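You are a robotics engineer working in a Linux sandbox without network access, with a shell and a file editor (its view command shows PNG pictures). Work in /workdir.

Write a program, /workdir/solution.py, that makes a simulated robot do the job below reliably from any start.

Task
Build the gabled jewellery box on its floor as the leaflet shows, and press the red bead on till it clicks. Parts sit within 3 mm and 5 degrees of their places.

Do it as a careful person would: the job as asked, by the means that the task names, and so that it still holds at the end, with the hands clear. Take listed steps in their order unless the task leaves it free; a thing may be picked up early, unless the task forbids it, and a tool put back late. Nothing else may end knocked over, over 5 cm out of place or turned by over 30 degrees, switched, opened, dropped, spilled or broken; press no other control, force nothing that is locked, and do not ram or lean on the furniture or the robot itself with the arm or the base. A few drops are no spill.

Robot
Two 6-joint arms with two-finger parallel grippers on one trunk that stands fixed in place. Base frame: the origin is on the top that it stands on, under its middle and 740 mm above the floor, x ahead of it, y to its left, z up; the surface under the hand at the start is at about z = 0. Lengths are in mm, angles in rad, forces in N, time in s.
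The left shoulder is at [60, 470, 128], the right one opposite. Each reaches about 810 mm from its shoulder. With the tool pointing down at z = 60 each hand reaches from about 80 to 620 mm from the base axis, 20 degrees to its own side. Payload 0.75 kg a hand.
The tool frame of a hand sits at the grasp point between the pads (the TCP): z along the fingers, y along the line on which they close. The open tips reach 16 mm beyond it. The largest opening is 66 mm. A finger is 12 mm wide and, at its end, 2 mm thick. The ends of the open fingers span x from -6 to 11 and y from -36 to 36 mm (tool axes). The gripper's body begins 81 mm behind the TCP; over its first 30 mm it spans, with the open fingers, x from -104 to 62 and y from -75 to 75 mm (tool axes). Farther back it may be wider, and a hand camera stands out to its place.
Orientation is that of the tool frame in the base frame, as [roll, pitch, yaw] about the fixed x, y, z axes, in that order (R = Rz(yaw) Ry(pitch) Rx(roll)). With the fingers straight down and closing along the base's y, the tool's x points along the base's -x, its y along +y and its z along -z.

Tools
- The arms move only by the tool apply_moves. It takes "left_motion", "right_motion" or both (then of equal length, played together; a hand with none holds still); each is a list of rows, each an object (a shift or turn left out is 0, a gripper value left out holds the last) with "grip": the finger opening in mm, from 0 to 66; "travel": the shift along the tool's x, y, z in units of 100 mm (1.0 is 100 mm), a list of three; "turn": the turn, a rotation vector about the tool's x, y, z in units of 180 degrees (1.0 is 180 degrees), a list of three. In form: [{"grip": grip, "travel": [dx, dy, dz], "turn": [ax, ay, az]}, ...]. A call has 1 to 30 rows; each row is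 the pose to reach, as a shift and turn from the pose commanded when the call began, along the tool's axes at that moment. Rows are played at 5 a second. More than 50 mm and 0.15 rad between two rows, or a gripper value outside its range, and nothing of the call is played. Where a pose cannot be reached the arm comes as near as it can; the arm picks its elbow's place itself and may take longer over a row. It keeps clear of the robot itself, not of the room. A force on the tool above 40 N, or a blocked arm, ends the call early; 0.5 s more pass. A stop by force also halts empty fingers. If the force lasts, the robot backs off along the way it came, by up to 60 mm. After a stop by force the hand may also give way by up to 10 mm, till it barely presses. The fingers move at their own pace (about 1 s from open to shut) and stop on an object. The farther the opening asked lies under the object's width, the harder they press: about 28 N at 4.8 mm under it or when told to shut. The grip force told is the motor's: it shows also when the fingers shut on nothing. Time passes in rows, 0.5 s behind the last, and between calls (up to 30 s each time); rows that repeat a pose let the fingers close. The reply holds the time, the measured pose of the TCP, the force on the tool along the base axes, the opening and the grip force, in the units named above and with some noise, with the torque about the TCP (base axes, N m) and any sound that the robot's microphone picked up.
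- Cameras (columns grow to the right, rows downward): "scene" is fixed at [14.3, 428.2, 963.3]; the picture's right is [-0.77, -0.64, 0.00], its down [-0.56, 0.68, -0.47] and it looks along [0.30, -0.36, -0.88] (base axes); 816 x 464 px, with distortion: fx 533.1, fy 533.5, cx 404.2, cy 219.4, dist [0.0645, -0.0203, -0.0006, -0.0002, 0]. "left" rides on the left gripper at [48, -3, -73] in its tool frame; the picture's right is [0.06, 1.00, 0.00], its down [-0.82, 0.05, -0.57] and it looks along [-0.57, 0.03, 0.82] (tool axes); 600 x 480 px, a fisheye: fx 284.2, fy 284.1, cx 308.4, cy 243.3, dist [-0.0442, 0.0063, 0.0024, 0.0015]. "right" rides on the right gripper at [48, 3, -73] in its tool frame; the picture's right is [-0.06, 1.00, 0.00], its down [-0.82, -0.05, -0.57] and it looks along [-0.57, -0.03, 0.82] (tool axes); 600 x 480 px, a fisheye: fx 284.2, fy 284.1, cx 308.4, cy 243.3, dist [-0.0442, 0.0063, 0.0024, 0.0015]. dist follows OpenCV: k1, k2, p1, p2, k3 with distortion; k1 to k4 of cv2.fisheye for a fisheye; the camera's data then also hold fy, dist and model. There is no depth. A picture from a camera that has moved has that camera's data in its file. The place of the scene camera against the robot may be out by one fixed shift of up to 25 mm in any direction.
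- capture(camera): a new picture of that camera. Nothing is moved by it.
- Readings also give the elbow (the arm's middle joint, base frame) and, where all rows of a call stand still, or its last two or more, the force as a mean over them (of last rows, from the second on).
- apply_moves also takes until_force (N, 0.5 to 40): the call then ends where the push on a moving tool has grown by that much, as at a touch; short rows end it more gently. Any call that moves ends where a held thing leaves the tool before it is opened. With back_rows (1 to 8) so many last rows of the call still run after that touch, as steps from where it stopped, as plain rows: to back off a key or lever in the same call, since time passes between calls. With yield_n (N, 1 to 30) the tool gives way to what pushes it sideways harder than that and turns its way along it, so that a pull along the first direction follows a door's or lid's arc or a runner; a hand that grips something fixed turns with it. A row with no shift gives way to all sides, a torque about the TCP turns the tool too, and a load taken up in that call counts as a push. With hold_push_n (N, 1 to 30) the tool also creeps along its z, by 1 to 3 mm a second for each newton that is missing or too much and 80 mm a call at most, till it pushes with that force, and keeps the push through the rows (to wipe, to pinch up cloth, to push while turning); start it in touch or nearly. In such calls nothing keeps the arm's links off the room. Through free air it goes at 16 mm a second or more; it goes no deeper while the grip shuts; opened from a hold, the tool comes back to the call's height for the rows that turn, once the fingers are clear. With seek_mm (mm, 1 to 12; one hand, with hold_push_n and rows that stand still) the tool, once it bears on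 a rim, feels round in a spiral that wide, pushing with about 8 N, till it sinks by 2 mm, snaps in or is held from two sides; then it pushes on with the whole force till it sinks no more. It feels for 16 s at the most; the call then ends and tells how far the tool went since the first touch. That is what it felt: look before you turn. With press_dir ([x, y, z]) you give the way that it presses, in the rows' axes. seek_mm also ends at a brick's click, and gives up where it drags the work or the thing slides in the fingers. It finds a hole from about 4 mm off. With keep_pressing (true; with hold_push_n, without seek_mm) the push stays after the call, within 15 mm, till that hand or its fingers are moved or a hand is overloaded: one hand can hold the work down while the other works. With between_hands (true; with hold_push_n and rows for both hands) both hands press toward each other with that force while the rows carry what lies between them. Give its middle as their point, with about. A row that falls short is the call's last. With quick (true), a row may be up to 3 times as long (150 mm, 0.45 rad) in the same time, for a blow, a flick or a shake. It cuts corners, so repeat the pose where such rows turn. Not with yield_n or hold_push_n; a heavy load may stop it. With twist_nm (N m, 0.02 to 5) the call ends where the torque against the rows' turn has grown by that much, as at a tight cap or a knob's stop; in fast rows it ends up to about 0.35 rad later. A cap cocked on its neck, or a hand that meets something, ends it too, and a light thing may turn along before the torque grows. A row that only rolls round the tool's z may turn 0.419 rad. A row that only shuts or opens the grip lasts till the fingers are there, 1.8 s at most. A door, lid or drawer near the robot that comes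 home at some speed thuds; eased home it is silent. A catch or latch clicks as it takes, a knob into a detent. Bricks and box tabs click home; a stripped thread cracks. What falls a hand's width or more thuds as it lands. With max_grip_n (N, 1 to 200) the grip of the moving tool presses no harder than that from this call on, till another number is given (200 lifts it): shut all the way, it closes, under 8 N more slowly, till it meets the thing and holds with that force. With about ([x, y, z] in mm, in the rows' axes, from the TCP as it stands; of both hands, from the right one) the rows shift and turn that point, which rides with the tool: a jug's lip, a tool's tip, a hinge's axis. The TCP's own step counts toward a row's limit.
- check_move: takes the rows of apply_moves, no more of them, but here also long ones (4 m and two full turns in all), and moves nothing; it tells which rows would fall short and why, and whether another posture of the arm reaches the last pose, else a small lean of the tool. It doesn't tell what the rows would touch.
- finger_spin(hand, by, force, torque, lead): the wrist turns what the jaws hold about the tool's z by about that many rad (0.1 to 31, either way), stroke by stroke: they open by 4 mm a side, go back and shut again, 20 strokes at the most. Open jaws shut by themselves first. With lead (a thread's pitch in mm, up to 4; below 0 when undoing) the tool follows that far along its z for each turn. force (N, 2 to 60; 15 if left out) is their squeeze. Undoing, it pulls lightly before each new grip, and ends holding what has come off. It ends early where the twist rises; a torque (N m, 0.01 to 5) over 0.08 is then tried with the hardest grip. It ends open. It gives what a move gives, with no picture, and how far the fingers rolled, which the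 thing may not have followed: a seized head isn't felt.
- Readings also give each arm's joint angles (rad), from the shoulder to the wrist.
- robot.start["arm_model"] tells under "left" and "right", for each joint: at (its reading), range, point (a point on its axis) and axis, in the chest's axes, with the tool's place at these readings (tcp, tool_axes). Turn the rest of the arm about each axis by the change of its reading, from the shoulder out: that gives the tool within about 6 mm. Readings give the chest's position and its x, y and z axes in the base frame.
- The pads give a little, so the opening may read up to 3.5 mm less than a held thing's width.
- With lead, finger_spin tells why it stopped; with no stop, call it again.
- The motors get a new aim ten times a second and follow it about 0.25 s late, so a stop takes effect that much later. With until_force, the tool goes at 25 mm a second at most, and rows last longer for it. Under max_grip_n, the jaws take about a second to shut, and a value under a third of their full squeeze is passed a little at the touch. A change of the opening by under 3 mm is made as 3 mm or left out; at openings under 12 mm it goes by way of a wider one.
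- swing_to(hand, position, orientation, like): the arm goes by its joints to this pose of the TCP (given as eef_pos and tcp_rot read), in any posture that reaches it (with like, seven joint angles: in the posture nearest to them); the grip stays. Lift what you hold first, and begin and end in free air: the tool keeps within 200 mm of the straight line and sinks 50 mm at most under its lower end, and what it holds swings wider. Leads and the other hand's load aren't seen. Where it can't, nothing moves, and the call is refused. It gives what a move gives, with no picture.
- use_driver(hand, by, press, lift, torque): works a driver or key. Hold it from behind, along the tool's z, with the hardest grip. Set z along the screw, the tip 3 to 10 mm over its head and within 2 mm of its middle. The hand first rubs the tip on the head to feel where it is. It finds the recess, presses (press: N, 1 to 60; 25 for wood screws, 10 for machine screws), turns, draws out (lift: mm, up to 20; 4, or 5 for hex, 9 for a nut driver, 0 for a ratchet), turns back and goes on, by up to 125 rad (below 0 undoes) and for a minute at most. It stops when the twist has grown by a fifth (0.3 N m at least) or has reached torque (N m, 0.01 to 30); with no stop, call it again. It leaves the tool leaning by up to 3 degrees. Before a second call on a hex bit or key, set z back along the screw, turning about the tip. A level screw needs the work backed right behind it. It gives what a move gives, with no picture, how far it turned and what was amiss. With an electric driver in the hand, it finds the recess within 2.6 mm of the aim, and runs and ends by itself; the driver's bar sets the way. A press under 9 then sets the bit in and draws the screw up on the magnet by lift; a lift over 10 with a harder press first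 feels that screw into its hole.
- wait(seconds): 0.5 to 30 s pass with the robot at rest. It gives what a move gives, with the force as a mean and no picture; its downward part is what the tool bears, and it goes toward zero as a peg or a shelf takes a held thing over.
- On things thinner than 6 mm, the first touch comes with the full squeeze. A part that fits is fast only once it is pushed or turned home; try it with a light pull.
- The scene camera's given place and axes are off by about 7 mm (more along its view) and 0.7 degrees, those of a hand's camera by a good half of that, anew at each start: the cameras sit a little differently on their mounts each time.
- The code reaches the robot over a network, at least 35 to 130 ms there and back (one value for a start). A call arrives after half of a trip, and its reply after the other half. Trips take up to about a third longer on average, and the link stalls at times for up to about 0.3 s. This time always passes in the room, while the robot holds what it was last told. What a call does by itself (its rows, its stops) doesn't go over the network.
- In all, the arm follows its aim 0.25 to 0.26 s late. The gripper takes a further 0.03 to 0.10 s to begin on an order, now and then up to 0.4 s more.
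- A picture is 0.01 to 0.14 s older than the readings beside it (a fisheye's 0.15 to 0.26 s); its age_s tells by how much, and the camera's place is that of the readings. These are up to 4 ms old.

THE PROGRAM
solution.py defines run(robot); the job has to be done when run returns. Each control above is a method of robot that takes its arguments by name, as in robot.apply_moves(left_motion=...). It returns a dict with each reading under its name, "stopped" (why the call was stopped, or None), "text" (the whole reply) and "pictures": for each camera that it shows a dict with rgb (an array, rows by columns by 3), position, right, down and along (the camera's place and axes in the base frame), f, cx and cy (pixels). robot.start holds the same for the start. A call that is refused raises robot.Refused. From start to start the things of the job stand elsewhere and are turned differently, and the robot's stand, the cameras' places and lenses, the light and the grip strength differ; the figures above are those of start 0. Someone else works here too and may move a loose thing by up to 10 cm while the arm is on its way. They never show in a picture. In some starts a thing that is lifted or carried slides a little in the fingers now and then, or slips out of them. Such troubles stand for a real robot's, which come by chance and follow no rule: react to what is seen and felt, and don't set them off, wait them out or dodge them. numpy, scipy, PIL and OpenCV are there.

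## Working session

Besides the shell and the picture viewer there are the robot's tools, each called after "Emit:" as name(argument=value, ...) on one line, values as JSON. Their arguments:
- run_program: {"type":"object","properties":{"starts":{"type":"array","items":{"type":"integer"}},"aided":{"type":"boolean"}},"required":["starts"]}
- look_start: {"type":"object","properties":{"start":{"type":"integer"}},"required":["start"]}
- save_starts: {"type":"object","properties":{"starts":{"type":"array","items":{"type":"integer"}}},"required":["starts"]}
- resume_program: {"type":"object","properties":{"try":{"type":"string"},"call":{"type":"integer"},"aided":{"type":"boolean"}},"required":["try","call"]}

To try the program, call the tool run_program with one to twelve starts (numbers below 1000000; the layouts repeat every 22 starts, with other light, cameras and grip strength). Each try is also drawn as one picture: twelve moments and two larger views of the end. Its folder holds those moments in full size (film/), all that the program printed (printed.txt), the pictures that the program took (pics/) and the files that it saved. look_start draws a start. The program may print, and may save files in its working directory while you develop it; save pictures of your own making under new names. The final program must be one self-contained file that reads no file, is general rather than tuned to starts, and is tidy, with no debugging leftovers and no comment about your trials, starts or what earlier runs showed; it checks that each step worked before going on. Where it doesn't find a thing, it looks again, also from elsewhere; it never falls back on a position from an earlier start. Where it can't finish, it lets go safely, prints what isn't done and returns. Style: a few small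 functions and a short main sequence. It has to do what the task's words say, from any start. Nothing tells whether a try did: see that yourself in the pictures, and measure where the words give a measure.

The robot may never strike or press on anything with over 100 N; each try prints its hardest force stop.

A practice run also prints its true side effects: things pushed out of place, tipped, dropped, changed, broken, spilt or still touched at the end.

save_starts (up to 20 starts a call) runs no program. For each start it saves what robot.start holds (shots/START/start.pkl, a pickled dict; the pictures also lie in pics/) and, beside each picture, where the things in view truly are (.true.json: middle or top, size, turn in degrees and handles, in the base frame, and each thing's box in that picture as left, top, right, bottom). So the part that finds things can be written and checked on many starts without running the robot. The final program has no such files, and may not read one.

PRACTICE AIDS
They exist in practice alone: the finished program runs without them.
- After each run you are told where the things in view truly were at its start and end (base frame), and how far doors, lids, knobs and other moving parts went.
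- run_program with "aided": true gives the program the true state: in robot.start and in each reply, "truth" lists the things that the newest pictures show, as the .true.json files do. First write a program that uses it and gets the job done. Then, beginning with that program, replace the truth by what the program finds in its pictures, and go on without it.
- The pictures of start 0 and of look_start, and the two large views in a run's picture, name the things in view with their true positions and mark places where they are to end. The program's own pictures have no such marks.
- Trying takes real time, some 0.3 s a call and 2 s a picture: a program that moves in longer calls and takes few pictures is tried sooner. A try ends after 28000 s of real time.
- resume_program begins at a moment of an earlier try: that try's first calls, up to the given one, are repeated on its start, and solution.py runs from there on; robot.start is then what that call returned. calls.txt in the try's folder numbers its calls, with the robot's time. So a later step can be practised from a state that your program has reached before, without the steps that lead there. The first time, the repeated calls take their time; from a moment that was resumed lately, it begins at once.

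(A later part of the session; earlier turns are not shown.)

```bash
cd /workdir && cat src/30_vision.py
```

```text
# ---------------------------------------------------------------- pictures

def features(rgb):
    """Two hues and a damped brightness, on a log scale."""
    r, g, b = np.moveaxis(np.log(np.asarray(rgb, np.float32) + 10), -1, 0)
    return np.stack([r - b, 2 * g - r - b, 0.1 * (r + g + b)], -1)


def picture_pose(picture):
    axes = np.array([picture['right'], picture['down'], picture['along']]).T
    return pose(Rotation.from_matrix(axes).as_matrix(), picture['position'])


class View:
    """A fisheye picture, the camera's pose with its spread (mm, rad), and the hands that are in the way."""

    def __init__(self, picture, T, spread, hands):
        self.rgb = picture['rgb'].astype(np.float32)
        self.focus = np.array([picture['f'], picture['fy']])
        self.centre = np.array([picture['cx'], picture['cy']])
        self.lens = np.r_[picture['dist'][::-1], 1]
        self.T, self.expected, self.spread, self.hands = T, T, np.repeat(spread, 3), hands
        self.size = np.array(self.rgb.shape[1::-1])

    def project(self, points):
        """Pixels of points in the camera's frame."""
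        r = norm(points[..., :2], axis=-1, keepdims=True) + 1e-9
        angle = np.arctan2(r, points[..., 2:])
        return self.centre + self.focus * points[..., :2] / r * angle * np.polyval(self.lens, np.minimum(angle ** 2, 2))

    def rays(self, pixels):
        """Directions in the world of the rays through pixels."""
        flat = (pixels - self.centre) / self.focus
        angle = r = norm(flat, axis=-1, keepdims=True) + 1e-9
        for _ in range(5):
            angle = r / np.polyval(self.lens, angle ** 2)
        return np.concatenate([flat / r * np.sin(angle), np.cos(angle)], -1) @ self.T[:3, :3].T

    def pixels(self, points):
        return self.project((points - self.T[:3, 3]) @ self.T[:3, :3])

    def shows(self, pixels):
        inside = ((pixels > 5) & (pixels < self.size - 6)).all(-1)
        return inside & (norm(pixels - self.size / 2, axis=-1) < 288)

    def trace(self, parts, pixels):
        return trace(parts + self.hands, self.T[:3, 3], self.rays(pixels))


def trace(parts, origin, rays):
    """Distance, material and normal of what rays meet; the table if no part."""
    distance = origin[2] / np.maximum(-rays[:, 2], 0.02)
    kind, normal = np.zeros(len(rays), int), np.tile(Z, (len(rays), 1))
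    for part in parts:
        R = part.T[:3, :3]
        reach, face = part.shape.cast((origin - part.T[:3, 3]) @ R, rays @ R)
        hit = reach < distance
        distance[hit], kind[hit] = reach[hit], part.shape.kinds[face[hit]]
        normal[hit] = part.shape.planes[face[hit], :3] @ R.T
    return distance, kind, normal


def surface(parts, spots):
    """Height and material of what lies uppermost at some spots."""
    above = 1e5 * Z
    distance, kind, _ = trace(parts, above, unit(spots * [1, 1, 0] - above))
    return above[2] + distance * unit(spots * [1, 1, 0] - above)[:, 2], kind


# ---------------------------------------------------------------- fitting edges

def outline_points(view, part, spacing):
    """Points along a part's silhouette and creases, in its frame, with their edges' directions."""
    shape, eye = part.shape, (inv(part.T) @ view.T)[:3, 3]
    front = shape.planes[:, :3] @ eye + shape.planes[:, 3] > 0
    one, other = shape.edges[:, 2], shape.edges[:, 3]
    sharp = (shape.planes[one, :3] * shape.planes[other, :3]).sum(1) < 0.8
    edges = shape.edges[(front[one] ^ front[other]) | (front[one] & front[other] & sharp)]
    a, b = shape.corners[edges[:, 0]], shape.corners[edges[:, 1]]
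    angle = norm(unit(a - eye) - unit(b - eye), axis=1)
    counts = np.clip(np.round(angle * view.focus[0] / spacing), 1, 60).astype(int)
    edge = np.repeat(np.arange(len(edges)), counts)
    share = (np.arange(len(edge)) - (np.cumsum(counts) - counts)[edge] + 0.5) / counts[edge]
    return a[edge] + share[:, None] * (b - a)[edge], unit(b - a)[edge]


def expected_edges(view, parts, used, free):
    """Where the model foretells a visible step in colour, and the colours on its two sides."""
    found = [outline_points(view, part, 3 if part in free else 6) for part in used]
    owner = np.repeat(np.arange(len(used)), [len(points) for points, _ in found])
    local = np.vstack([points for points, _ in found])
    world = np.vstack([apply(part.T, points) for part, (points, _) in zip(used, found)])
    along = np.vstack([ways @ part.T[:3, :3].T for part, (_, ways) in zip(used, found)])
    pixel = view.pixels(world)
    seen = view.shows(pixel)
    owner, local, world, along, pixel = owner[seen], local[seen], world[seen], along[seen], pixel[seen]
    across = unit(view.pixels(world + 0.05 * along) - pixel)[:, ::-1] * [-1, 1]
    distance, kind, normal = view.trace(parts, np.vstack([pixel + k * across for k in (-0.05, 0.05, -2, 2)]))
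    colour = features(shade(kind, normal)).reshape(4, -1, 3)
    good = np.abs(distance.reshape(4, -1)[:2].min(0) - norm(world - view.T[:3, 3], axis=1)) < 1
    good &= norm(colour[1] - colour[0], axis=1) > 0.12
    good &= (np.abs(colour[:2] - colour[2:]).sum(2) < 0.07).all(0)
    good &= kind.reshape(4, -1).max(0) < np.where(owner < len(used) - len(free), KIND['paper'], KIND['ignored'])
    edges = dict(owner=owner, local=local, pixel=pixel, across=across, before=colour[0], after=colour[1])
    return {name: values[good] for name, values in edges.items()}


def find_edges(view, edges, reach):
    """Searches across each foretold edge for its step in colour; adds the pixel found and a weight."""
    half, across = 6, edges['across']
    offsets = np.arange(-reach - 3, reach + 3.01, 0.5)
    profile = 0
    for k in (-2, 0, 2):
        where = (edges['pixel'] + k * across[:, ::-1] * [1, -1])[:, None] + offsets[:, None] * across[:, None]
        profile = profile + cv2.remap(view.rgb, where.astype(np.float32), None, cv2.INTER_LINEAR) / 3
    total = np.concatenate([0 * profile[:, :1], np.cumsum(profile, 1)], 1)
    c = np.arange(half, len(offsets) - half)
    before = (total[:, c - 1] - total[:, c - half]) / (half - 1)
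    after = (total[:, c + half + 1] - total[:, c + 2]) / (half - 1)
    seen_before, seen_after = features(before), features(after)
    step = (edges['after'] - edges['before'])[:, None]
    strength = ((seen_after - seen_before) * step).sum(2) / (step * step).sum(2)
    miss = (seen_before - edges['before'][:, None]) ** 2 + (seen_after - edges['after'][:, None]) ** 2
    score = np.clip(strength, 0, 1.5) * np.exp(-miss @ [4, 4, 2] - 0.3 * (offsets[c] / reach) ** 2)
    rows, best = np.arange(len(score)), score.argmax(1)
    slope = ((profile[:, 2:] - profile[:, :-2]) * (after - before)[rows, best][:, None]).sum(2)
    place = offsets[c][best]
    for _ in range(3):
        weight = np.maximum(slope, 0) ** 2 * np.exp(-0.3 * (offsets[1:-1] - place[:, None]) ** 2) + 1e-9
        place = weight @ offsets[1:-1] / weight.sum(1)
    edges['found'] = edges['pixel'] + place[:, None] * across
    edges['weight'] = np.clip((score[rows, best] - 0.1) / 0.3, 0, 1)


def edge_errors(view, edges, used, frames):
    """Pixel errors of the edges, and their slopes against the camera's pose and each free part's."""
    poses = np.array([part.T for part in used])[edges['owner']]
    world = np.einsum('nij,nj->ni', poses[:, :3, :3], edges['local']) + poses[:, :3, 3]
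    seen = apply(inv(view.T), world)
    pixel = view.project(seen)
    pull = np.stack([((view.project(seen + 0.01 * e) - pixel) * edges['across']).sum(1) * 100 for e in (X, Y, Z)], 1)
    slopes = [-np.c_[pull, np.cross(seen, pull)]]
    for part, frame in frames.items():
        own = pull @ view.T[:3, :3].T @ frame[:3, :3] * (edges['owner'] == used.index(part))[:, None]
        slopes.append(np.c_[own, np.cross(apply(inv(frame), world), own)])
    return ((pixel - edges['found']) * edges['across']).sum(1), np.hstack(slopes)


def fit(views, parts, free=None, reaches=(8, 5, 3), trusted=None):
    """Fits the cameras' poses, and those of the free parts, to the edges in the views.

    free maps a part to a frame and its spread along and about that frame's axes. Gives, for each free part,
    the share of its edges that were found where the fit puts them.
    """
    free = free or {}
    used = [part for part in (trusted or parts) if part not in free] + list(free)
    starts = {part: inv(frame) @ part.T for part, (frame, _) in free.items()}
    prior = np.concatenate([view.spread for view in views] + [spread for _, spread in free.values()]) ** -2.
    x = np.zeros((len(views) + len(free), 6))
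    x[:len(views)] = [untwist(inv(view.expected) @ view.T) for view in views]
    frames = {part: frame for part, (frame, _) in free.items()}
    for reach in reaches:
        for view in views:
            view.edges = expected_edges(view, parts, used, free)
            if len(view.edges['owner']):
                find_edges(view, view.edges, reach)
        for k in range(6):
            normal, pull = np.diag(prior), prior * x.ravel()
            for i, view in enumerate(views):
                view.information, view.edges['good'] = np.zeros((6, 6)), np.zeros(0, bool)
                if len(view.edges['owner']):
                    error, slopes = edge_errors(view, view.edges, used, frames)
                    weight = 0.5 * view.edges['weight'] / (1 + (error / max(0.8, reach / 2 * 0.75 ** k)) ** 2) ** 2
                    own = np.r_[6 * i:6 * i + 6, 6 * len(views):x.size]
                    normal[np.ix_(own, own)] += (slopes.T * weight) @ slopes
                    pull[own] += slopes.T @ (weight * error)
                    still = weight * (view.edges['owner'] < len(used) - len(free))
                    view.information = (slopes[:, :6].T * still) @ slopes[:, :6]
                    view.edges['good'] = (np.abs(error) < 1.2) & (view.edges['weight'] > 0.25)
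            x -= np.linalg.solve(normal, pull).reshape(-1, 6)
            for view, row in zip(views, x):
                view.T = view.expected @ twist(row)
            for part, row in zip(free, x[len(views):]):
                frames[part] = free[part][0] @ twist(row)
                part.T = frames[part] @ starts[part]
    for view in views:
        view.match = view.edges['good'].sum() / (len(view.edges['good']) + 20)
    owner, good = (np.concatenate([view.edges[name] for view in views]) for name in ('owner', 'good'))
    return [good[owner == used.index(part)].sum() / ((owner == used.index(part)).sum() + 5) for part in free]


def locate_camera(view, parts, tries):
    """Fits a camera whose pose is known only roughly, from ever farther guesses till the edges agree."""
    guess, best = view.T, (0, view.T)
    for k in range(tries):
        x = RANDOM.standard_normal(6) * [25, 15, 5, 0.03, 0.03, 0.03] * min(k, 1 + k / 15)
        view.T = pose(spin(x[3:]) @ guess[:3, :3], guess[:3, 3] + x[:3])
        fit([view], parts, reaches=(30, 20, 12, 8, 5))
        best = max(best, (view.match, view.T), key=lambda tried: tried[0])
        if view.match > 0.62:
            break
    view.T = best[1]
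    fit([view], parts, reaches=(5, 3))


# ---------------------------------------------------------------- searching by colour

def likeness(seen, expected):
    miss = (seen - expected) / np.float32([0.24, 0.16, 0.17])
    return np.log(np.exp(-0.5 * (miss * miss).sum(-1)) + 0.03)


class Evidence:
    """How much better a supposed surface explains the views' pixels than the known parts do."""

    STEP = 2

    def __init__(self, views, parts):
        self.views, self.parts, self.maps = views, list(parts), []
        for view in views:
            small = cv2.resize(view.rgb, None, fx=1 / self.STEP, fy=1 / self.STEP, interpolation=cv2.INTER_AREA)
            pixels = (np.indices(small.shape[:2]).reshape(2, -1)[::-1].T + 0.5) * self.STEP - 0.5
            distance, kind, normal = view.trace(parts, pixels)
            seen = features(small).reshape(-1, 3)
            known = np.where(kind >= KIND['paper'], np.nan, likeness(seen, features(shade(kind, normal))))
            self.maps.append((seen, view.rays(pixels), distance, known))

    def covered(self, part):
        """For each view: its maps, the pixels that a part would cover, and the part's distance and likeness there."""
        for view, (seen, rays, distance, known) in zip(self.views, self.maps):
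            reach, kind, normal = trace([part], view.T[:3, 3], rays)
            hit = reach < distance
            yield distance, known, hit, reach[hit], likeness(seen[hit], features(shade(kind[hit], normal[hit])))

    def gain(self, part):
        return sum(np.nansum(fitting - known[hit]) for _, known, hit, _, fitting in self.covered(part))

    def add(self, part):
        self.parts.append(part)
        for distance, known, hit, reach, fitting in self.covered(part):
            distance[hit], known[hit] = reach, fitting

    def weigh(self, points, kinds, normals):
        """The gain for each of some surface points, as a mean over the views that would show it."""
        total, weight, expected = 0, 0.3, features(shade(kinds, normals))
        for view, (seen, _, distance, known) in zip(self.views, self.maps):
            pixel, back = view.pixels(points), view.T[:3, 3] - points
            cell = np.clip(pixel + 0.5, 0, view.size - 1).astype(int) // self.STEP @ [1, view.size[0] // self.STEP]
            reach, gain = norm(back, axis=-1), likeness(seen[cell], expected) - known[cell]
            size = np.maximum((back * normals).sum(-1), 0) / reach * np.minimum(250 / reach, 1)
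            size = size * (view.shows(pixel) & (reach < distance[cell] + 6) & np.isfinite(gain))
            total, weight = total + np.nan_to_num(gain) * size, weight + size
        return total / weight

    def score(self, shape, poses, count):
        some = np.linspace(0, len(shape.points) - 1, count).astype(int)
        faces = shape.faces[some]
        normals = shape.planes[faces, :3] @ np.swapaxes(poses[:, :3, :3], 1, 2)
        return self.weigh(apply(poses, shape.points[some]), shape.kinds[faces], normals).mean(1)

    def climb(self, shape, frame, T, spread, rounds=8, tries=100):
        """The best pose near T by a random search that narrows; the spread is along and about a frame's axes."""
        best, spread, own = np.zeros(6), np.array(spread, float), inv(frame) @ T
        for _ in range(rounds):
            x = best + spread * RANDOM.standard_normal((tries, 6))
            x[0] = best
            top = x[np.argsort(-self.score(shape, frame @ twist(x) @ own, 200))[:tries // 10]]
            best, spread = top[0], 0.5 * spread + 0.5 * top.std(0)
        return frame @ twist(best) @ own

    def spots(self, shape, spots, count=260):
        """Those of some places on the table that show a shape's main material, thinned out evenly."""
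        height, kind = surface(self.parts, spots)
        spots = (spots + np.outer(height, Z))[(height < 30) & (kind != KIND['felt']) & (kind != KIND['pale'])]
        main = np.bincount(shape.kinds[shape.faces]).argmax()
        gain = self.weigh(spots + 7 * Z, main, Z)
        spots, spacing = spots[gain >= min(0.5, np.sort(gain)[-10])], 6
        while len(thinned(spots, spacing)) > count:
            spacing *= 1.1
        return thinned(spots, spacing)

    def guesses(self, shape, attitudes, spots):
        """The likeliest poses of a shape that lies at one of some spots in one of some attitudes."""
        spots, centred, found = self.spots(shape, spots), pose(p=-(shape.low + shape.high) / 2), []
        for attitude, count in zip(attitudes, (3, 2, 2, 2)):
            lying = pose(turn(Z, np.arange(0, 360, 15)) @ attitude) @ centred
            poses = (pose(p=spots - apply(lying[0], shape.corners)[:, 2].min() * Z)[:, None] @ lying).reshape(-1, 4, 4)
            scores = self.score(shape, poses, 40)
            for _ in range(count):
                best = poses[scores.argmax()]
                found.append(best)
                away, turned = gap_between(best @ inv(centred), poses @ inv(centred))
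                scores[(away < 20) & (turned < 50)] = -np.inf
        return found


TABLE = np.mgrid[-340:200:6, -480:480:6, 0:1].reshape(3, -1).T.astype(float)
NEARBY = np.mgrid[-18:19:3, -18:19:3, 0:1].reshape(3, -1).T.astype(float)


def own_frame(part):
    return pose(p=part.middle())


def best_views(views, part, parts, count=5):
    """The views that show most of a part."""
    points = part.points()[::len(part.shape.points) // 60]

    def worth(view):
        pixel, reach = view.pixels(points), norm(points - view.T[:3, 3], axis=1)
        return ((view.shows(pixel) & (view.trace(parts, pixel)[0] > reach - 8)) / reach).sum()
    return sorted(views, key=worth)[-count:]


def plausibility(part, parts):
    """1 for a part that stands upright on something; less if it is overturned, 0 if it is buried or floats."""
    points = part.points()
    buried, gap = (ground(points) - points[:, 2]).max(), (points[:, 2] - surface(parts, points)[0]).min()
    return np.clip((5 - buried) / 2.5, 0, 1) * np.clip((8 - gap) / 4, 0, 1) * (1 if part.T[2, 2] > 0.9 else 0.97)


def likeliest_twin(part, worth):
    """A part, or one that is turned so as to look nearly the same, whichever is worth most."""
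    return max([part] + [new_part(part.kind, part.T @ T) for T in TWINS.get(part.kind, ())], key=worth)


def search(kind, evidence, spots):
    """Looks for a loose part of this kind; gives the best find and its share of matching edges."""
    shape = SHAPES[kind]
    spread = np.array((5, 5, 1, 0.002, 0.002, 0.3) if kind == 'bead' else (6, 6, 4, 0.12, 0.12, 0.12))

    def refined(T):
        part = new_part(kind, T)
        quality, = fit(best_views(evidence.views, part, evidence.parts), evidence.parts + [part],
                       {part: (own_frame(part), spread)}, (8, 5, 3))
        return evidence.gain(part) * plausibility(part, evidence.parts), quality, part

    def best_near(poses, *finds):
        finds += tuple(refined(evidence.climb(shape, own_frame(new_part(kind, T)), T, 1.3 * spread)) for T in poses)
        return max(finds, key=lambda find: find[0] * min(find[1], 0.7))

    find = best_near(evidence.guesses(shape, attitudes(kind), spots))
    gain, quality, part = best_near([find[2].T] * 2, find)
    twin = likeliest_twin(part, lambda twin: evidence.gain(twin) * plausibility(twin, evidence.parts))
    if twin is not part:
        gain, quality, part = refined(twin.T)
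    return part, quality if gain > 0 else 0
```

```bash
cd /workdir && cat src/40_arm.py
```

```text
# ---------------------------------------------------------------- the arms

UPPER_ARM, FOREARM, HAND, BEND = 305.85, 300., 199.7, 0.196
LOWEST = np.array([-2.9, -1.7, 0.1, -2.9, 0.05, -2.9])
HIGHEST = np.array([2.9, 1.17, 3.0, 2.9, 2.1, 2.9])
STIFFNESS = 1000. * np.array([82, 250, 250, 58, 105, 12])
RUN_UP = np.array([(-2, 4, 20), (-5, 11, 28), (-5, 11, 28), (-3, 6, 20), (-1, 1.5, 13), (0, 0, 8), (0, 0, 7), (0, 0, 7),
                   (0, 0, 3.5), (0, 0, 0)])
SLEEVE = lathe(*[(38, z) for z in range(-30, 340, 20)], sides=10)
CALIBRATION_SPREAD = np.array([80, 80, 6, 0.03, 0.03, 0.2] + [0.05] * 6 + [4, 4, 4, 0.008, 0.008, 0.008])


def chain(q):
    """Elbow, wrist and tool pose, seen from the shoulder."""
    angle = np.moveaxis(np.degrees(q), -1, 0)
    waist = turn(Z, angle[0])
    forearm = waist @ turn(Y, angle[1] + angle[2])
    R = forearm @ turn(Z, angle[3]) @ turn(Y, angle[4]) @ turn(Z, angle[5])
    elbow = (waist @ turn(Y, angle[1] + np.degrees(BEND)))[..., 2] * UPPER_ARM
    wrist = elbow + forearm[..., 2] * FOREARM
    return elbow, wrist, pose(R, wrist + R[..., 2] * HAND)


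def solve_chain(T):
    """Joint angles for tool poses seen from the shoulder."""
    wrist = T[..., :3, 3] - HAND * T[..., :3, 2]
    span = norm(wrist, axis=-1)
    fold = np.arccos(np.clip((span ** 2 - UPPER_ARM ** 2 - FOREARM ** 2) / (2 * UPPER_ARM * FOREARM), -1, 1))
    lean = np.arccos(wrist[..., 2] / span) - np.arctan2(FOREARM * np.sin(fold), UPPER_ARM + FOREARM * np.cos(fold))
    waist = np.arctan2(wrist[..., 1], wrist[..., 0])
    W = np.swapaxes(turn(Z, np.degrees(waist)) @ turn(Y, np.degrees(lean + fold)), -1, -2) @ T[..., :3, :3]
    return np.stack([waist, lean - BEND, fold + BEND, np.arctan2(W[..., 1, 2], W[..., 0, 2]),
                     np.arccos(np.clip(W[..., 2, 2], -1, 1)), np.arctan2(W[..., 2, 1], -W[..., 2, 0])], -1)


def sag_and_friction(q):
    """How far the motors' aim has to lie beyond q for the arm's weight, and to make a joint move."""
    elbow, wrist, tool = chain(q)
    load = norm((elbow + wrist + 0.5 * tool[:3, 3])[:2]) / 1000
    return np.radians([(0, -1.4 * load, -0.6, 0, -0.1, 0), (0.3, 0.15 + 0.7 * load, 0.5, 0.2, 0.2, 0.2)])


def droop(q, heading):
    sag, friction = sag_and_friction(q)
    return sag + friction * heading


def give(q, force):
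    """How far the motors' aim has to lie beyond q for the tool to push with a force."""
    slopes = (chain(q + 1e-5 * np.eye(6))[2] - chain(q)[2])[:, :3, 3] / 1e-5
    return slopes @ force / STIFFNESS


class Trouble(Exception):
    """A part of the work did not go as planned."""


class Arm:
    """One arm. Its readings differ from the truth by a calibration that it learns from its own pictures."""

    def __init__(self, robot, side):
        self.robot, self.side, self.sign = robot, side, 1 if side == 'left' else -1
        self.shoulder = pose(p=(60, 470 * self.sign, 128))
        self.mirror = np.array([-self.sign, 1, 1, -self.sign, 1, -self.sign])
        self.heading, self.bias, self.pushing, self.clicked = np.zeros(6), 0, False, False
        self.read(robot.start)
        self.aim = self.q
        self.mount = inv(self.shoulder @ chain(self.q)[2]) @ picture_pose(robot.start['pictures'][side])
        self.errors, self.sightings = np.zeros(18), []
        self.load, self.grasp, self.opening, self.setbacks = None, None, 66, 0

    def read(self, reply):
        R = Rotation.from_euler('xyz', reply[self.side + '_tcp_rot']).as_matrix()
        self.q = solve_chain(inv(self.shoulder) @ pose(R, reply[self.side + '_eef_pos']))
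        self.gap, self.force = reply[self.side + '_finger_gap'], np.array(reply[self.side + '_wrist_force'])
        self.clicked |= any(sound in reply.get('text', '') for sound in ('click', 'snap'))
        return reply

    def moved(self, reply, aim):
        """Takes note of a motion's reply; a call that is cut short leaves the aim where the tool is."""
        self.read(reply)
        self.aim = aim
        if reply['stopped'] or 'out of reach' in reply['text']:
            self.aim, self.heading, self.pushing = self.q, np.zeros(6), False
            raise Trouble(reply['stopped'] or f'the {self.side} arm fell short')
        return reply

    def root(self, errors=None):
        return pose(p=(-350, 70, 0)) @ self.shoulder @ twist((self.errors if errors is None else errors)[:6])

    def tool(self, q=None, errors=None):
        errors = self.errors if errors is None else errors
        return self.root(errors) @ chain((self.q if q is None else q) + errors[6:12])[2]

    def camera(self, q=None, errors=None):
        errors = self.errors if errors is None else errors
        return self.tool(q, errors) @ self.mount @ twist(errors[12:])

    def joints(self, T):
        return solve_chain(inv(self.root()) @ T) - self.errors[6:12]

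    def learn(self, view):
        """Refits the calibration with the camera's pose that a view has given."""
        variance = inv(view.information + np.diag([1e-3] * 3 + [10] * 3)) + np.diag([0.15] * 3 + [3e-6] * 3)
        self.sightings.append((view.q, inv(view.T), np.linalg.cholesky(inv(variance)).T))
        q, seen, weights = (np.array(column) for column in zip(*self.sightings))

        def misfit(errors):
            miss = np.einsum('nij,nj->ni', weights, untwist(seen @ self.camera(q, errors)))
            miss /= (1 + (miss * miss).sum(1, keepdims=True) / 20) ** 0.25
            return np.r_[miss.ravel(), errors / CALIBRATION_SPREAD]
        self.errors = least_squares(misfit, self.errors, x_scale=CALIBRATION_SPREAD, max_nfev=8).x

    def strain(self, q):
        """0 for an easy posture, growing toward full stretch, the joints' ends and a straight wrist; inf beyond."""
        span = (UPPER_ARM + FOREARM) * np.cos((q[..., 2] + min(self.errors[8], 0) - BEND) / 2)
        room = np.minimum(q - LOWEST, HIGHEST - q).min(-1)
        shares = np.stack([(span - 540) / 58, 1 - room / 0.25, (0.65 - q[..., 4]) / 0.4])
        return np.where(shares.max(0) < 1, (np.maximum(shares, 0) ** 2).sum(0), np.inf)

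    def postures(self, T, rise=0):
        """The joint angles for tool poses, and the strain of moving between them and poses higher by rise."""
        q, raised = self.joints(T), self.joints(shifted(T, rise * Z))
        return q, np.where(np.abs(raised - q).max(-1) < 1, np.maximum(self.strain(q), self.strain(raised)), np.inf)

    def swing(self, q):
        """Goes straight through joint space to q, in halves where the whole way is refused."""
        heading = np.clip(self.heading + (q - self.q) / 0.01, -1, 1)
        aim = q + droop(q, heading)
        T = self.shoulder @ chain(aim)[2]
        try:
            reply = self.robot.swing_to(hand=self.side, position=T[:3, 3].tolist(),
                                        orientation=Rotation.from_matrix(T[:3, :3]).as_euler('xyz').tolist(),
                                        like=np.insert(aim * self.mirror, 2, 0).tolist())
        except self.robot.Refused as refusal:
            if np.abs(q - self.q).max() < 0.3:
                raise Trouble(f'the {self.side} arm cannot swing on: {refusal}') from None
            self.swing((self.q + q) / 2)
            return self.swing(q)
        self.heading = heading
        self.moved(reply, aim)

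    def play(self, aims):
        """Leads the motors' aim through these joint angles, in rows that are short enough."""
        path = [self.aim]
        for aim in aims:
            distance, angle = gap_between(chain(path[-1])[2], chain(aim)[2])
            self.heading = np.clip(self.heading + (aim - path[-1]) / sag_and_friction(aim)[1], -1, 1)
            path += list(np.linspace(path[-1], aim, int(max(distance / 35, angle / 6)) + 2)[1:])
        for k in range(1, len(path), 30):
            steps = untwist(inv(chain(self.aim)[2]) @ chain(np.array(path[k:k + 30]))[2])
            rows = [{'travel': (x[:3] / 100).tolist(), 'turn': (x[3:] / np.pi).tolist()} for x in steps]
            self.moved(self.send(rows), path[k:k + 30][-1])

    def send(self, rows):
        try:
            return self.robot.apply_moves(**{self.side + '_motion': rows})
        except self.robot.Refused as refusal:
            raise Trouble(f'the {self.side} arm cannot move on: {refusal}') from None

    def follow(self, poses, pushes=0):
        """Goes through poses, allowing for sag and friction, and for the forces with which the tool is to push."""
        last, heading, aims = self.q, self.heading, []
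        if not self.pushing:
            self.bias = self.aim - last - droop(last, heading)
        for q, push in zip(self.joints(poses), np.broadcast_to(pushes, (len(poses), 3))):
            heading = np.clip(heading + (q - last) / 0.003, -1, 1)
            aims.append(q + droop(q, heading) + self.bias + give(q, push))
            last = q
        self.pushing = np.any(push)
        self.play(aims)

    def slide(self, T, push=0):
        """Goes along a straight line to T."""
        distance, angle = gap_between(self.tool(), T)
        count = int(min(max(distance / 15, angle / 4) + 1, 30))
        self.follow(between(self.tool(), T, np.arange(1, count + 1) / count), push)

    def back_off(self, way):
        self.slide(shifted(self.tool(), way))

    def aim_for(self, T):
        """The motors' aim for a pose nearby, if sag and friction stay as they are."""
        return self.aim + self.joints(T) - self.q

    def aim_along(self, way):
        """The motors' aim that shifts the tool, and does not turn it."""
        shift = chain(self.joints(shifted(self.tool(), way)))[2] - chain(self.q)[2]
        return solve_chain(shifted(chain(self.aim)[2], shift[..., :3, 3]))

    def outward(self):
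        return unit((self.tool() - self.root())[:3, 3] * [1, 1, 0])

    def around(self, aim, offsets):
        """Aims at offsets from an aim, which are given outward from the shoulder, across, and up."""
        T = chain(aim)[2]
        out = unit(T[:3, 3] * [1, 1, 0])
        return solve_chain(shifted(T, offsets @ np.array([out, np.cross(Z, out), Z])))

    def come_down(self, aim):
        """Backs off, up and aside, and comes in to an aim, so that the joints' friction acts alike each time."""
        self.play([self.aim_along(12 * Z), *self.around(aim, RUN_UP)])

    def sink(self, way):
        self.play(self.aim_along(np.outer((0.3, 0.6, 0.85, 1), way)))

    def stir(self, way, radius):
        """Goes round in a spiral about an aim that is shifted by way; a part that has caught on a rim slips in."""
        radii, angles = radius * np.r_[np.linspace(0.4, 1, 9), np.linspace(1, 0, 17)], np.arange(26) * np.pi / 3
        self.play(self.around(self.aim_along(way), np.c_[radii * np.sin(angles), radii * np.cos(angles), 0 * radii]))

    def bear(self, force):
        """Lets the blocked tool bear straight down with this force."""
        change = give(self.q, (self.force - force * Z) * [0.5, 0.5, 1])
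        self.play(self.aim + np.outer((0.25, 0.5, 0.75, 1), change))
        self.rest()
        sag, friction = sag_and_friction(self.q)
        self.heading = np.clip((self.aim - self.q - sag) / friction, -1, 1)

    def grip(self, opening):
        self.read(self.send([{'grip': float(opening)}]))

    def rest(self, seconds=0.5):
        self.heading = 0.85 * self.heading
        return self.read(self.robot.wait(seconds=seconds))

    def look(self, other, spread=(1, 0.004)):
        picture = self.robot.capture(camera=self.side)['pictures'][self.side]
        view = View(picture, self.camera(), spread, self.hand() + other.hand())
        view.q, view.arm = self.q, self
        return view

    def hand(self):
        return hand_parts(self.tool(), self.gap)

    def forearm(self, q):
        """Points on a sleeve round the forearm."""
        elbow, wrist, _ = chain(q + self.errors[6:12])
        axis = unit(wrist - elbow)
        side = unit(np.cross(axis, Z))
        return apply(self.root() @ pose(np.c_[side, np.cross(axis, side), axis], elbow), SLEEVE)
```

```bash
cd /workdir && cat src/50_plan.py
```

```text
# ---------------------------------------------------------------- keeping clear

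TRUNK = lathe(*[(50, z) for z in range(0, 700, 15)])
PEDESTAL = lathe(*[(110, z) for z in (0, 25)], *[(75, z) for z in range(40, 190, 15)], sides=32)


@functools.cache
def hand_points(gap):
    """Points on a hand, the denser the nearer to the fingertips."""
    points = np.vstack([part.points() for part in hand_parts(pose(), gap)])
    return np.vstack([thinned(points, 13), points[points[:, 2] > -25]])


def carried_points(gap, part, held):
    """Points on a hand and on the part that it holds, if any, in the tool's frame."""
    load = [apply(inv(held), thinned(part.shape.points, 8))] if part else []
    return np.vstack([hand_points(round(gap)), *load])


class Room:
    """All that one arm has to keep clear of: the parts, the trunk, and the other arm in some postures."""

    def __init__(self, arm, parts, other=None, postures=()):
        robot = [apply(arm.root() @ inv(arm.shoulder), TRUNK)]
        for q in postures:
            robot += [other.forearm(q), apply(other.tool(q), hand_points(round(other.gap)))]
        self.arm, self.robot = arm, cKDTree(np.vstack(robot))
        self.own_base = cKDTree(apply(shifted(arm.root(), -128 * Z), PEDESTAL))
        self.things = cKDTree(np.vstack([part.points() for part in parts]), balanced_tree=False)

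    def clearance(self, points, most=26):
        """Distance from points to the table and the things, or to a margin round the robot."""
        near = [tree.query(points, distance_upper_bound=most + margin)[0].min() - margin
                for tree, margin in ((self.things, 0), (self.robot, 25), (self.own_base, 10))]
        return min(*near, points[:, 2].min(), most)

    def clearance_at(self, q, load):
        """The clearance of the forearm and of load, which are points that ride with the tool."""
        return min(self.clearance(apply(self.arm.tool(q), load)), self.clearance(self.arm.forearm(q)))

    def passable(self, a, b, load, needed):
        """Whether the swing from a to b keeps the needed clearance."""
        way = travel_between(*self.arm.tool(np.array([np.linspace(a, b, 9)[:-1], np.linspace(a, b, 9)[1:]]))).sum()
        qs = np.linspace(a, b, int(way / 14) + 3)[1:]
        return all(self.clearance_at(q, load) > needed(q) for q in RANDOM.permutation(qs))

    def retreats(self, q):
        """Postures farther from the work than q."""
        T = self.arm.tool(q)
        axes = [Z, unit((self.arm.root() - T)[:3, 3] * [1, 1, 0])]
        ways = np.array([(40, 0), (50, 50), (100, 0), (110, 90), (200, 40), (220, 170)]) @ axes
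        return np.vstack([self.arm.joints(shifted(T, ways)), q - np.outer((0.12, 0.3, 0.6), np.eye(6)[1])])

    def route(self, goal, load):
        """Postures to swing through in order to get to goal, or None."""
        ends = np.array([self.arm.q, goal])
        tools, clear = self.arm.tool(ends), np.array([self.clearance_at(q, load) for q in ends])
        detours = ends.mean(0) + RANDOM.standard_normal((8, 6)) * 0.4 - 0.5 * np.eye(6)[1]
        stops = np.vstack([self.retreats(ends[0]), self.retreats(ends[1]), detours])
        stops = np.vstack([ends, stops[((LOWEST < stops) & (stops < HIGHEST)).all(1)]])
        for least, growth in ((25, 0.15), (12, 0.15), (8, 0.04)):
            def needed(q):
                return min(least, *(clear + growth * travel_between(tools, self.arm.tool(q)))) - 2
            route = clear[1] > 0 and shortest_way(stops, lambda a, b: self.passable(a, b, load, needed))
            if route:
                return route
        return None


def travel_between(A, B):
    """About how far the farthest point of a hand goes between two tool poses."""
    distance, degrees = gap_between(A, B)
    return distance + 2 * degrees


def shortest_way(stops, passable):
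    """The shortest chain of passable steps from the first of the stops to the second, or None."""
    costs, proven = np.abs(stops - stops[:, None]).max(2) + 0.5, set()
    while True:
        before, way = dijkstra(costs, indices=0, return_predecessors=True)[1], [1]
        while way[0] > 0:
            way.insert(0, before[way[0]])
        if way[0] < 0:
            return None
        for step in itertools.pairwise(way):
            if step not in proven and not passable(*stops[list(step)]):
                costs[step] = 0
                break
            proven.add(step)
        else:
            return list(stops[way[1:]])


# ---------------------------------------------------------------- grasps

def pinches(xs, ys, zs, axes, width):
    return [(point, axis, width) for point in itertools.product(xs, ys, zs) for axis in axes]


PAD = np.array([2., 0., 9.])
LIFT, HOVER, SLACK, SCOOP = 45., 28., 12, 50
AROUND = [turn(Z, degrees) @ X for degrees in range(0, 180, 30)]
PINCHES = {'post': pinches([0], [0], [52, 64], [X, Y], 16),
           'long wall': pinches([0], [0], [15, 60], [X], 5), 'short wall': pinches([0], [0], [15, 60], [X], 5),
           'insert': pinches([0], [0], [42], [X], 7), 'frame': pinches([0], [0], [19], [X], 16),
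           'gable': pinches([0], [0], [28], [X], 5), 'panel': pinches([3], [0], [16], [Y], 22),
           'beam': pinches([0], [0], [10.5], [X], 17) + pinches([0], [0], [20], AROUND, 5),
           'bead': pinches([0], [0], [9], AROUND, 16)}
SPARE_PINCHES = {
    'post': pinches([0], [0], [10, 24, 38], [X, Y], 16),
    'long wall': pinches([0], [-70, -40, 0, 40, 70], [5, 70], [X], 5) + pinches([0], [-70, 70], [37.5], [X], 5),
    'short wall': pinches([0], [-31, 0, 31], [5, 70], [X], 5) + pinches([0], [-31, 31], [37.5], [X], 5),
    'insert': pinches([-35, 35], [0], [18], [X], 4) + pinches([0], [-68.5, 68.5], [18], [Y], 4)
    + pinches([-32, 32], [0], [13], [Z], 26) + pinches([0], [-50, 50], [42], [X], 7),
    'frame': pinches([0], [-89, 89], [4], [Z], 8) + pinches([0], [-40, 40], [19], [X], 16),
    'gable': pinches([0], [-20, 20], [20.5], [X], 5) + pinches([0], [-33, 33], [4.5], [X], 5)
    + pinches([0], [0], [-1.7], [X], 5) + pinches([-5.5, 0, 5.5], [0], [54], [Y], 5),
    'panel': pinches([-26, 26], [-83, -45, 45, 83], [2.5], [Z], 5) + pinches([0], [-83, 83], [2.5], [Z], 5),
    'beam': pinches([0], [-50, 50], [0, 5.3, 10.5], [X], 17) + pinches([-3, 3], [-35, 35], [5.3], [Z], 11),
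    'bead': []}


def records(grasps):
    """Each grasp has the tool's pose in the part's frame once it holds, and the pose and opening that it shuts from."""
    fields = [('held', float, (4, 4)), ('start', float, (4, 4)), ('width', float), ('opening', float), ('cost', float)]
    return np.array(grasps, fields).view(np.recarray)


def clears(kind, T, opening):
    return SHAPES[kind].depth(apply(T, hand_points(opening))).max() < -1


def pinch_poses(kind, point, axis, width, degrees):
    """Poses of the tool, so many degrees apart, in which the pads pinch a point and the hand clears the part."""
    down = X if axis[2] else -Z
    axes = np.array([np.c_[np.cross(s * axis, down), s * axis, down] for s in SIGNS])
    poses = pose(axes[:, None] @ turn(Y, np.arange(-180, 180, degrees)), point).reshape(-1, 4, 4) @ pose(p=-PAD)
    return [T for T in poses if clears(kind, T, width + 3)]


@functools.cache
def usual_grasps(kind):
    """The grasps that are fit for putting a part in."""
    return records([(T, T, width, width + SLACK, 6 * (width < PINCHES[kind][0][2]))
                    for point, axis, width in PINCHES[kind] for T in pinch_poses(kind, point, axis, width, 5)])


@functools.cache
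def all_grasps(kind):
    return records(usual_grasps(kind).tolist() + [
        (T, T, width, width + SLACK, 2)
        for point, axis, width in SPARE_PINCHES[kind] for T in pinch_poses(kind, point, axis, width, 10)])


@functools.cache
def scoops(kind):
    """Grasps that begin askew, with one finger under a free edge, which it lifts as it shuts."""
    found = []
    for grasp, s, degrees in itertools.product(all_grasps(kind), SIGNS, (0, 15, 28, 36)):
        edge = grasp.held @ pose(turn(X, -s * degrees), (0, s * (grasp.width / 2 + 2), 4))
        start = edge @ pose(p=(0, -s * SCOOP / 2, -4))
        if grasp.cost and clears(kind, start, SCOOP):
            found.append((grasp.held, start, grasp.width, SCOOP, 2.5 + (degrees / 30) ** 2))
    return records(found)


@functools.cache
def touches(kind):
    """Poses in which both fingertips stand on a face of a thin plate."""
    opening, level = (40, 11) if kind == 'gable' else (55, 37.5)
    poses = [pose(turn(Y, 90 * s) @ pointing(azimuth, tilt), (-2.5 * s, 0, level)) @ pose(p=(-2, 0, -17 - 0.09 * abs(tilt)))
             for s in SIGNS for azimuth in range(0, 360, 180 if kind == 'gable' else 45) for tilt in range(-30, 46, 15)]
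    return records([(T, T, 0, opening, 1 - abs(T[0, 2])) for T in poses])


def is_usual(kind, held):
    return min(norm(apply(held, PAD[None]) - point) for point, _, _ in PINCHES[kind]) < 12


# ---------------------------------------------------------------- getting hold of a part

def awkwardness(T):
    """Grows as the hand's camera comes to lie above the fingers, where they hide what is under them."""
    return 2 * np.maximum(T[..., 2, 0], 0) + 0.5 * np.maximum(T[..., 2, 2] + 0.6, 0)


def way_out(T):
    """Straight up for fingers that stand side by side, else back along them."""
    return Z if abs(T[2, 1]) < 0.3 and T[2, 2] < 0 else -T[:3, 2]


def headroom(T, opening):
    points = apply(T, hand_points(opening))
    return (points[:, 2] - ground(points)).min()


def tightness(room, T, q, rise, opening):
    """Grows as the open hand comes near to something on its way in to T; inf if it is too near."""
    if headroom(T, opening) < 0.5:
        return np.inf
    hand = hand_points(opening)
    tips, rest = hand[hand[:, 2] > -5], hand[hand[:, 2] <= -5]
    near = min(room.clearance(apply(T, rest), 14), room.clearance(apply(T, tips), 10) + 4)
    if near > 4.5:
        before = np.vstack([apply(shifted(T, away * way_out(T)), hand) for away in (12, 30, rise)])
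        near = min(near, room.clearance(before, 14) + 2 * (way_out(T)[2] < 1), room.clearance(room.arm.forearm(q)) - 10)
    return (max(14 - near, 0) / 8) ** 2 if near > 4.5 else np.inf


class Holds:
    """The grasps that one arm could get on a part, with the rough cost of getting each, and a closer check."""

    def __init__(self, room, part, grasps, costs=0, check=lambda k: 0, meetings=None):
        self.room, self.arm, self.part, self.grasps, self.meetings = room, room.arm, part, grasps, meetings
        self.costs, self.check = grasps.cost + costs, functools.cache(check)


def holding(room):
    arm = room.arm
    return Holds(room, arm.load, records([(arm.grasp, arm.grasp, arm.opening - SLACK, arm.opening, 0)]))


def taking(room, part, grasps):
    starts = part.T @ grasps.start
    q, strain = room.arm.postures(starts, LIFT)
    return Holds(room, part, grasps, strain + 0.1 * awkwardness(starts),
                 lambda k: tightness(room, starts[k], q[k], LIFT, grasps.opening[k]))


def meeting_places(room, part, held, count):
    """Poses in the free air between the arms in which one of them can hold a part, and their costs."""
    places = pose(Rotation.random(1500, RANDOM).as_matrix(), RANDOM.uniform((-170, 20, 200), (-90, 120, 280), (1500, 3)))
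    places = places @ pose(p=-(part.shape.low + part.shape.high) / 2)
    q, costs = room.arm.postures(places @ held)
    costs = costs + awkwardness(places @ held) / 4 + gap_between(part.T, places)[1] / 300
    points = thinned(carried_points(0, part, held), 20)
    free = [k for k in np.argsort(costs)[:count] if costs[k] < np.inf and room.clearance_at(q[k], points) > 25]
    return places[free], costs[free]


def receiving(giving, rooms, grasps):
    """How the other arm could take a part out of the hand that a plan has given it to."""
    own, room = sorted(rooms, key=lambda room: room.arm is not giving.arm)
    part, (places, costs) = giving.part, meeting_places(own, giving.part, giving.grasp.held, 250)
    starts = places[:, None] @ grasps.held
    q, strain = room.arm.postures(starts)
    costs = costs[:, None] + strain + awkwardness(starts) / 4
    best = costs.argmin(0)
    giver, offered = cKDTree(apply(giving.grasp.held, hand_points(giving.grasp.width + SLACK))), cKDTree(part.shape.points)

    def check(k):
        hand = hand_points(grasps.opening[k])
        there, before = apply(grasps.held[k] @ pose(p=np.outer((0, -LIFT), Z)), hand)
        near = min(tree.query(points, distance_upper_bound=55)[0].min() - more
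                   for tree, points, more in ((giver, there, 0), (giver, before, 22), (offered, before, -10)))
        return (max(26 - near, 0) / 10) ** 2 if near > 12 and room.clearance_at(q[best[k], k], hand) > 20 else np.inf
    return Holds(room, part, grasps, costs.min(0), check, places[best])


# ---------------------------------------------------------------- plans

class Plan:
    """How one arm gets hold of a part, where it brings it, and what for: to seat, put down, drag, or just hold it."""

    def __init__(self, holds, k, goal, cost, purpose):
        self.arm, self.part, self.grasp = holds.arm, holds.part, holds.grasps[k]
        self.meeting = None if holds.meetings is None else holds.meetings[k]
        self.goal, self.cost, self.purpose = goal, cost, purpose


def plans_to_hold(options):
    """Plans that get hold of a part at all, each unlike those before it, and roughly the easiest first."""
    found = []
    for cost, i, k in sorted((cost, i, k) for i, holds in enumerate(options) for k, cost in enumerate(holds.costs) if cost < np.inf):
        holds, start = options[i], options[i].grasps.start[k]
        if any(arm is holds.arm and np.abs((start - T) * [25, 25, 25, 1]).max() < 8 for arm, T in found):
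            continue
        if holds.check(k) < np.inf:
            found.append((holds.arm, start))
            yield Plan(holds, k, None, cost + holds.check(k), 'hold')


def direct_plan(options, goals, rise=LIFT, purpose='seat'):
    """The easiest plan that brings a part to one of some goals in one grasp, or None."""
    best, least = None, np.inf
    for holds in options:
        ends = goals[:, None] @ holds.grasps.held
        q, strain = holds.arm.postures(ends, rise)
        costs = holds.costs + strain + awkwardness(ends) + gap_between(holds.part.T, goals)[1][:, None] / 600
        for g, k in zip(*np.unravel_index(np.argsort(costs, None)[:400], costs.shape)):
            if costs[g, k] + 0.1 < least and costs[g, k] + holds.check(k) + 0.1 < least:
                cost = costs[g, k] + holds.check(k) + tightness(holds.room, ends[g, k], q[g, k], rise, holds.grasps.opening[k])
                if cost < least:
                    best, least = Plan(holds, k, goals[g], cost, purpose), cost
    return best


def resting_places(part, room):
    """Poses in which a part would stand flat and free, on the board or on the table before it."""
    spots = np.mgrid[-230:101:25, -250:301:25].reshape(2, -1).T
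    places = np.array([at(x, y, 0, degrees) for x, y in spots for degrees in range(0, 360, 30)])
    levels = ground(apply(places, block(*zip(part.shape.low - 5, part.shape.high + 5))))
    places[:, 2, 3] = levels[:, 0] - part.shape.low[2]
    places = places[(np.ptp(levels, axis=1) == 0) & (levels[:, 0] <= BOARD_TOP)]
    near = room.things.query(apply(shifted(places, 12 * Z), thinned(part.shape.points, 14)), distance_upper_bound=11.5)
    return places[np.isinf(near[0]).all(1)]


def ease(arm, poses, held, costs):
    """For each of some poses of a part, the least cost at which an arm gets there with one of some grasps."""
    some = np.flatnonzero(np.isfinite(costs) & (held[:, 2, 2] < 0.3))
    some = some[::len(some) // 30 + 1]
    tools = poses[:, None] @ held[some]
    return (arm.postures(tools, LIFT)[1] + 0.5 * awkwardness(tools) + costs[some]).min(1, initial=np.inf)


def plan_by_way_of_table(options, rooms, goals, rise):
    """A plan that puts a part down where an arm can take it anew for its goal, or None."""
    part, found = options[0].part, []
    grasps, places = usual_grasps(part.kind), resting_places(part, rooms[0])
    ends = goals[:, None] @ grasps.held
    costs = np.min([ease(holds.arm, places, holds.grasps.held, holds.costs) for holds in options], 0)
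    costs += np.min([ease(room.arm, places, grasps.held, grasps.cost + (room.arm.postures(ends, rise)[1] + awkwardness(ends)).min(0))
                     for room in rooms], 0)
    for k in np.argsort(costs)[:60]:
        plan = costs[k] < np.inf and direct_plan(options, places[k][None], purpose='put down')
        onward = plan and direct_plan([taking(room, new_part(part.kind, places[k]), grasps) for room in rooms], goals, rise)
        if onward:
            plan.cost += onward.cost
            found.append(plan)
        if len(found) > 3:
            break
    return min(found, key=lambda plan: plan.cost, default=None)


def plan_by_way_of_hands(options, rooms, goals, rise):
    """A plan that gets hold of a part, if possible so that the other arm can take it over for its goal; or None."""
    plans = sorted(itertools.islice(plans_to_hold(options), 30), key=lambda plan: plan.cost)
    for plan in plans[:10]:
        if plan.cost < plans[0].cost + 2.5 and direct_plan([receiving(plan, rooms, usual_grasps(plan.part.kind))], goals, rise):
            return plan
    return plans[RANDOM.integers(2) % len(plans)] if plans else None


def rescues(rooms, part):
    """All the ways of taking a part from where it lies."""
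    return [taking(room, part, grasps) for room in rooms for grasps in (all_grasps(part.kind), scoops(part.kind)) if len(grasps)]


def plan_to_drag(rooms, part):
    """A plan that slides a lying plate on, along a free way, toward where it overhangs the board; or None."""
    centre, outline = part.middle(), thinned(part.shape.points, 5)
    level = Rotation.align_vectors([np.sign(part.T[2, 0]) * Z], [part.T[:3, 0]])[0].as_matrix() @ part.T[:3, :3]
    flat = pose(level) @ pose(p=-(part.shape.low + part.shape.high) / 2)
    heading = np.degrees(np.arctan2(level[1, 1], level[0, 1]))

    def placed(stop):
        return at(*100 * stop[:2], BOARD_TOP + 2.5, 100 * stop[2]) @ flat

    def crowding(stop):
        points = apply(placed(stop), outline) * [1, 1, 0] + (BOARD_TOP + 8) * Z
        return np.isfinite(rooms[0].things.query(points, distance_upper_bound=7.5)[0]).sum()

    def passable(a, b):
        counts = [crowding(stop) for stop in np.linspace(a, b, int(10 * norm(b - a)) + 2)]
        return counts[-1] == 0 and (np.diff(counts) <= 2).all()

    start = np.r_[centre[:2], 0] / 100
    turns = (np.arange(0, 360, 45) - heading + 180) % 360 - 180
    ends = np.array([(0, y, degrees) for y in range(-300, 381, 20) for degrees in turns if abs(degrees) < 100]) / 100
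    ends[:, 0] = [(BOARD_X[0] + max(-apply(placed(end), outline)[:, 0].min() - 22, 20)) / 100 for end in ends]
    detours = np.c_[RANDOM.uniform(-1.4, 1.1, 200), RANDOM.uniform(-3.8, 3.8, 200), RANDOM.choice(turns, 200) / 100]
    detours = detours[np.argsort(norm(detours - start, axis=1))]
    detours = [stop for stop in detours if crowding(stop) == 0][:16]
    if part.kind == 'gable':
        ends = np.vstack([ends, start + RANDOM.uniform(-1, 1, (40, 3)) * [0.4, 0.4, 0.9]])
    ends = [end for end in ends[np.argsort(norm(ends - start, axis=1))] if crowding(end) == 0 and norm(end - start) > 0.06]
    options = [taking(room, part, touches(part.kind)) for room in rooms]
    for end in ends[:20]:
        way = shortest_way(np.array([start, end, *detours]), passable)
        plan = way and direct_plan(options, placed(way[0])[None], purpose='drag')
        if plan and any(plans_to_hold(rescues(rooms, new_part(part.kind, placed(end))))):
            return plan
    return None


def plans_from_rest(rooms, part, step):
    """Plans for a part that lies somewhere, from the plainest to the most roundabout; each may be None."""
    options, rise = [taking(room, part, usual_grasps(part.kind)) for room in rooms], step.depth + HOVER
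    yield direct_plan(options, step.goals_for(part), rise)
    yield part.kind in STEADY and plan_by_way_of_table(options, rooms, step.goals, rise)
    yield plan_by_way_of_hands(rescues(rooms, part), rooms, step.goals, rise)
    yield part.kind in PLATES and plan_to_drag(rooms, part)


def plans_from_hand(rooms, part, step):
    """Plans for the part that the first room's arm holds, in the same order."""
    arm, options, rise = rooms[0].arm, [holding(rooms[0])], step.depth + HOVER
    kept = Plan(options[0], 0, step.nearest_goal(part.T), 0, 'seat')
    yield step.has_entered(part) and kept
    yield is_usual(part.kind, arm.grasp) and arm.setbacks < 3 and direct_plan(options, step.goals, rise)
    yield part.kind in STEADY and plan_by_way_of_table(options, rooms, step.goals, rise)
    yield direct_plan([receiving(kept, rooms, usual_grasps(part.kind))], step.goals, rise)
    yield plan_by_way_of_hands([receiving(kept, rooms, all_grasps(part.kind))], rooms, step.goals, rise)


# ---------------------------------------------------------------- choosing viewpoints

def viewpoints(arm, room, target, points, parts, others):
    """Postures, best first, from which an arm's camera sees points near a target, across the views from others."""
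    azimuth, tilt, away = (a.ravel() for a in np.meshgrid(range(-180, 180, 10), range(5, 85, 10), (80, 120, 170, 240)))
    T = pose(pointing(azimuth, tilt), target) @ pose(p=-away[:, None] * Z)
    q, strain = arm.postures(T)
    eyes = (T @ arm.mount)[:, :3, 3]
    sight = unit(target - eyes)
    costs = 0.3 * strain + norm(target - eyes, axis=1) / 130 + 2 * (sight[:, 2] + 0.5) ** 2
    costs += sum(1.5 * (sight @ unit(target - eye)) ** 2 for eye in others)
    found = []
    for k in np.argsort(costs)[:np.isfinite(costs).sum()]:
        if len(found) < 25 and room.clearance_at(q[k], hand_points(66)) > 25:
            hidden = trace(parts, eyes[k], unit(points - eyes[k]))[0] < norm(points - eyes[k], axis=1) - 2
            found.append((costs[k] + 3 * hidden.mean(), k))
    return [q[k] for _, k in sorted(found)]
```

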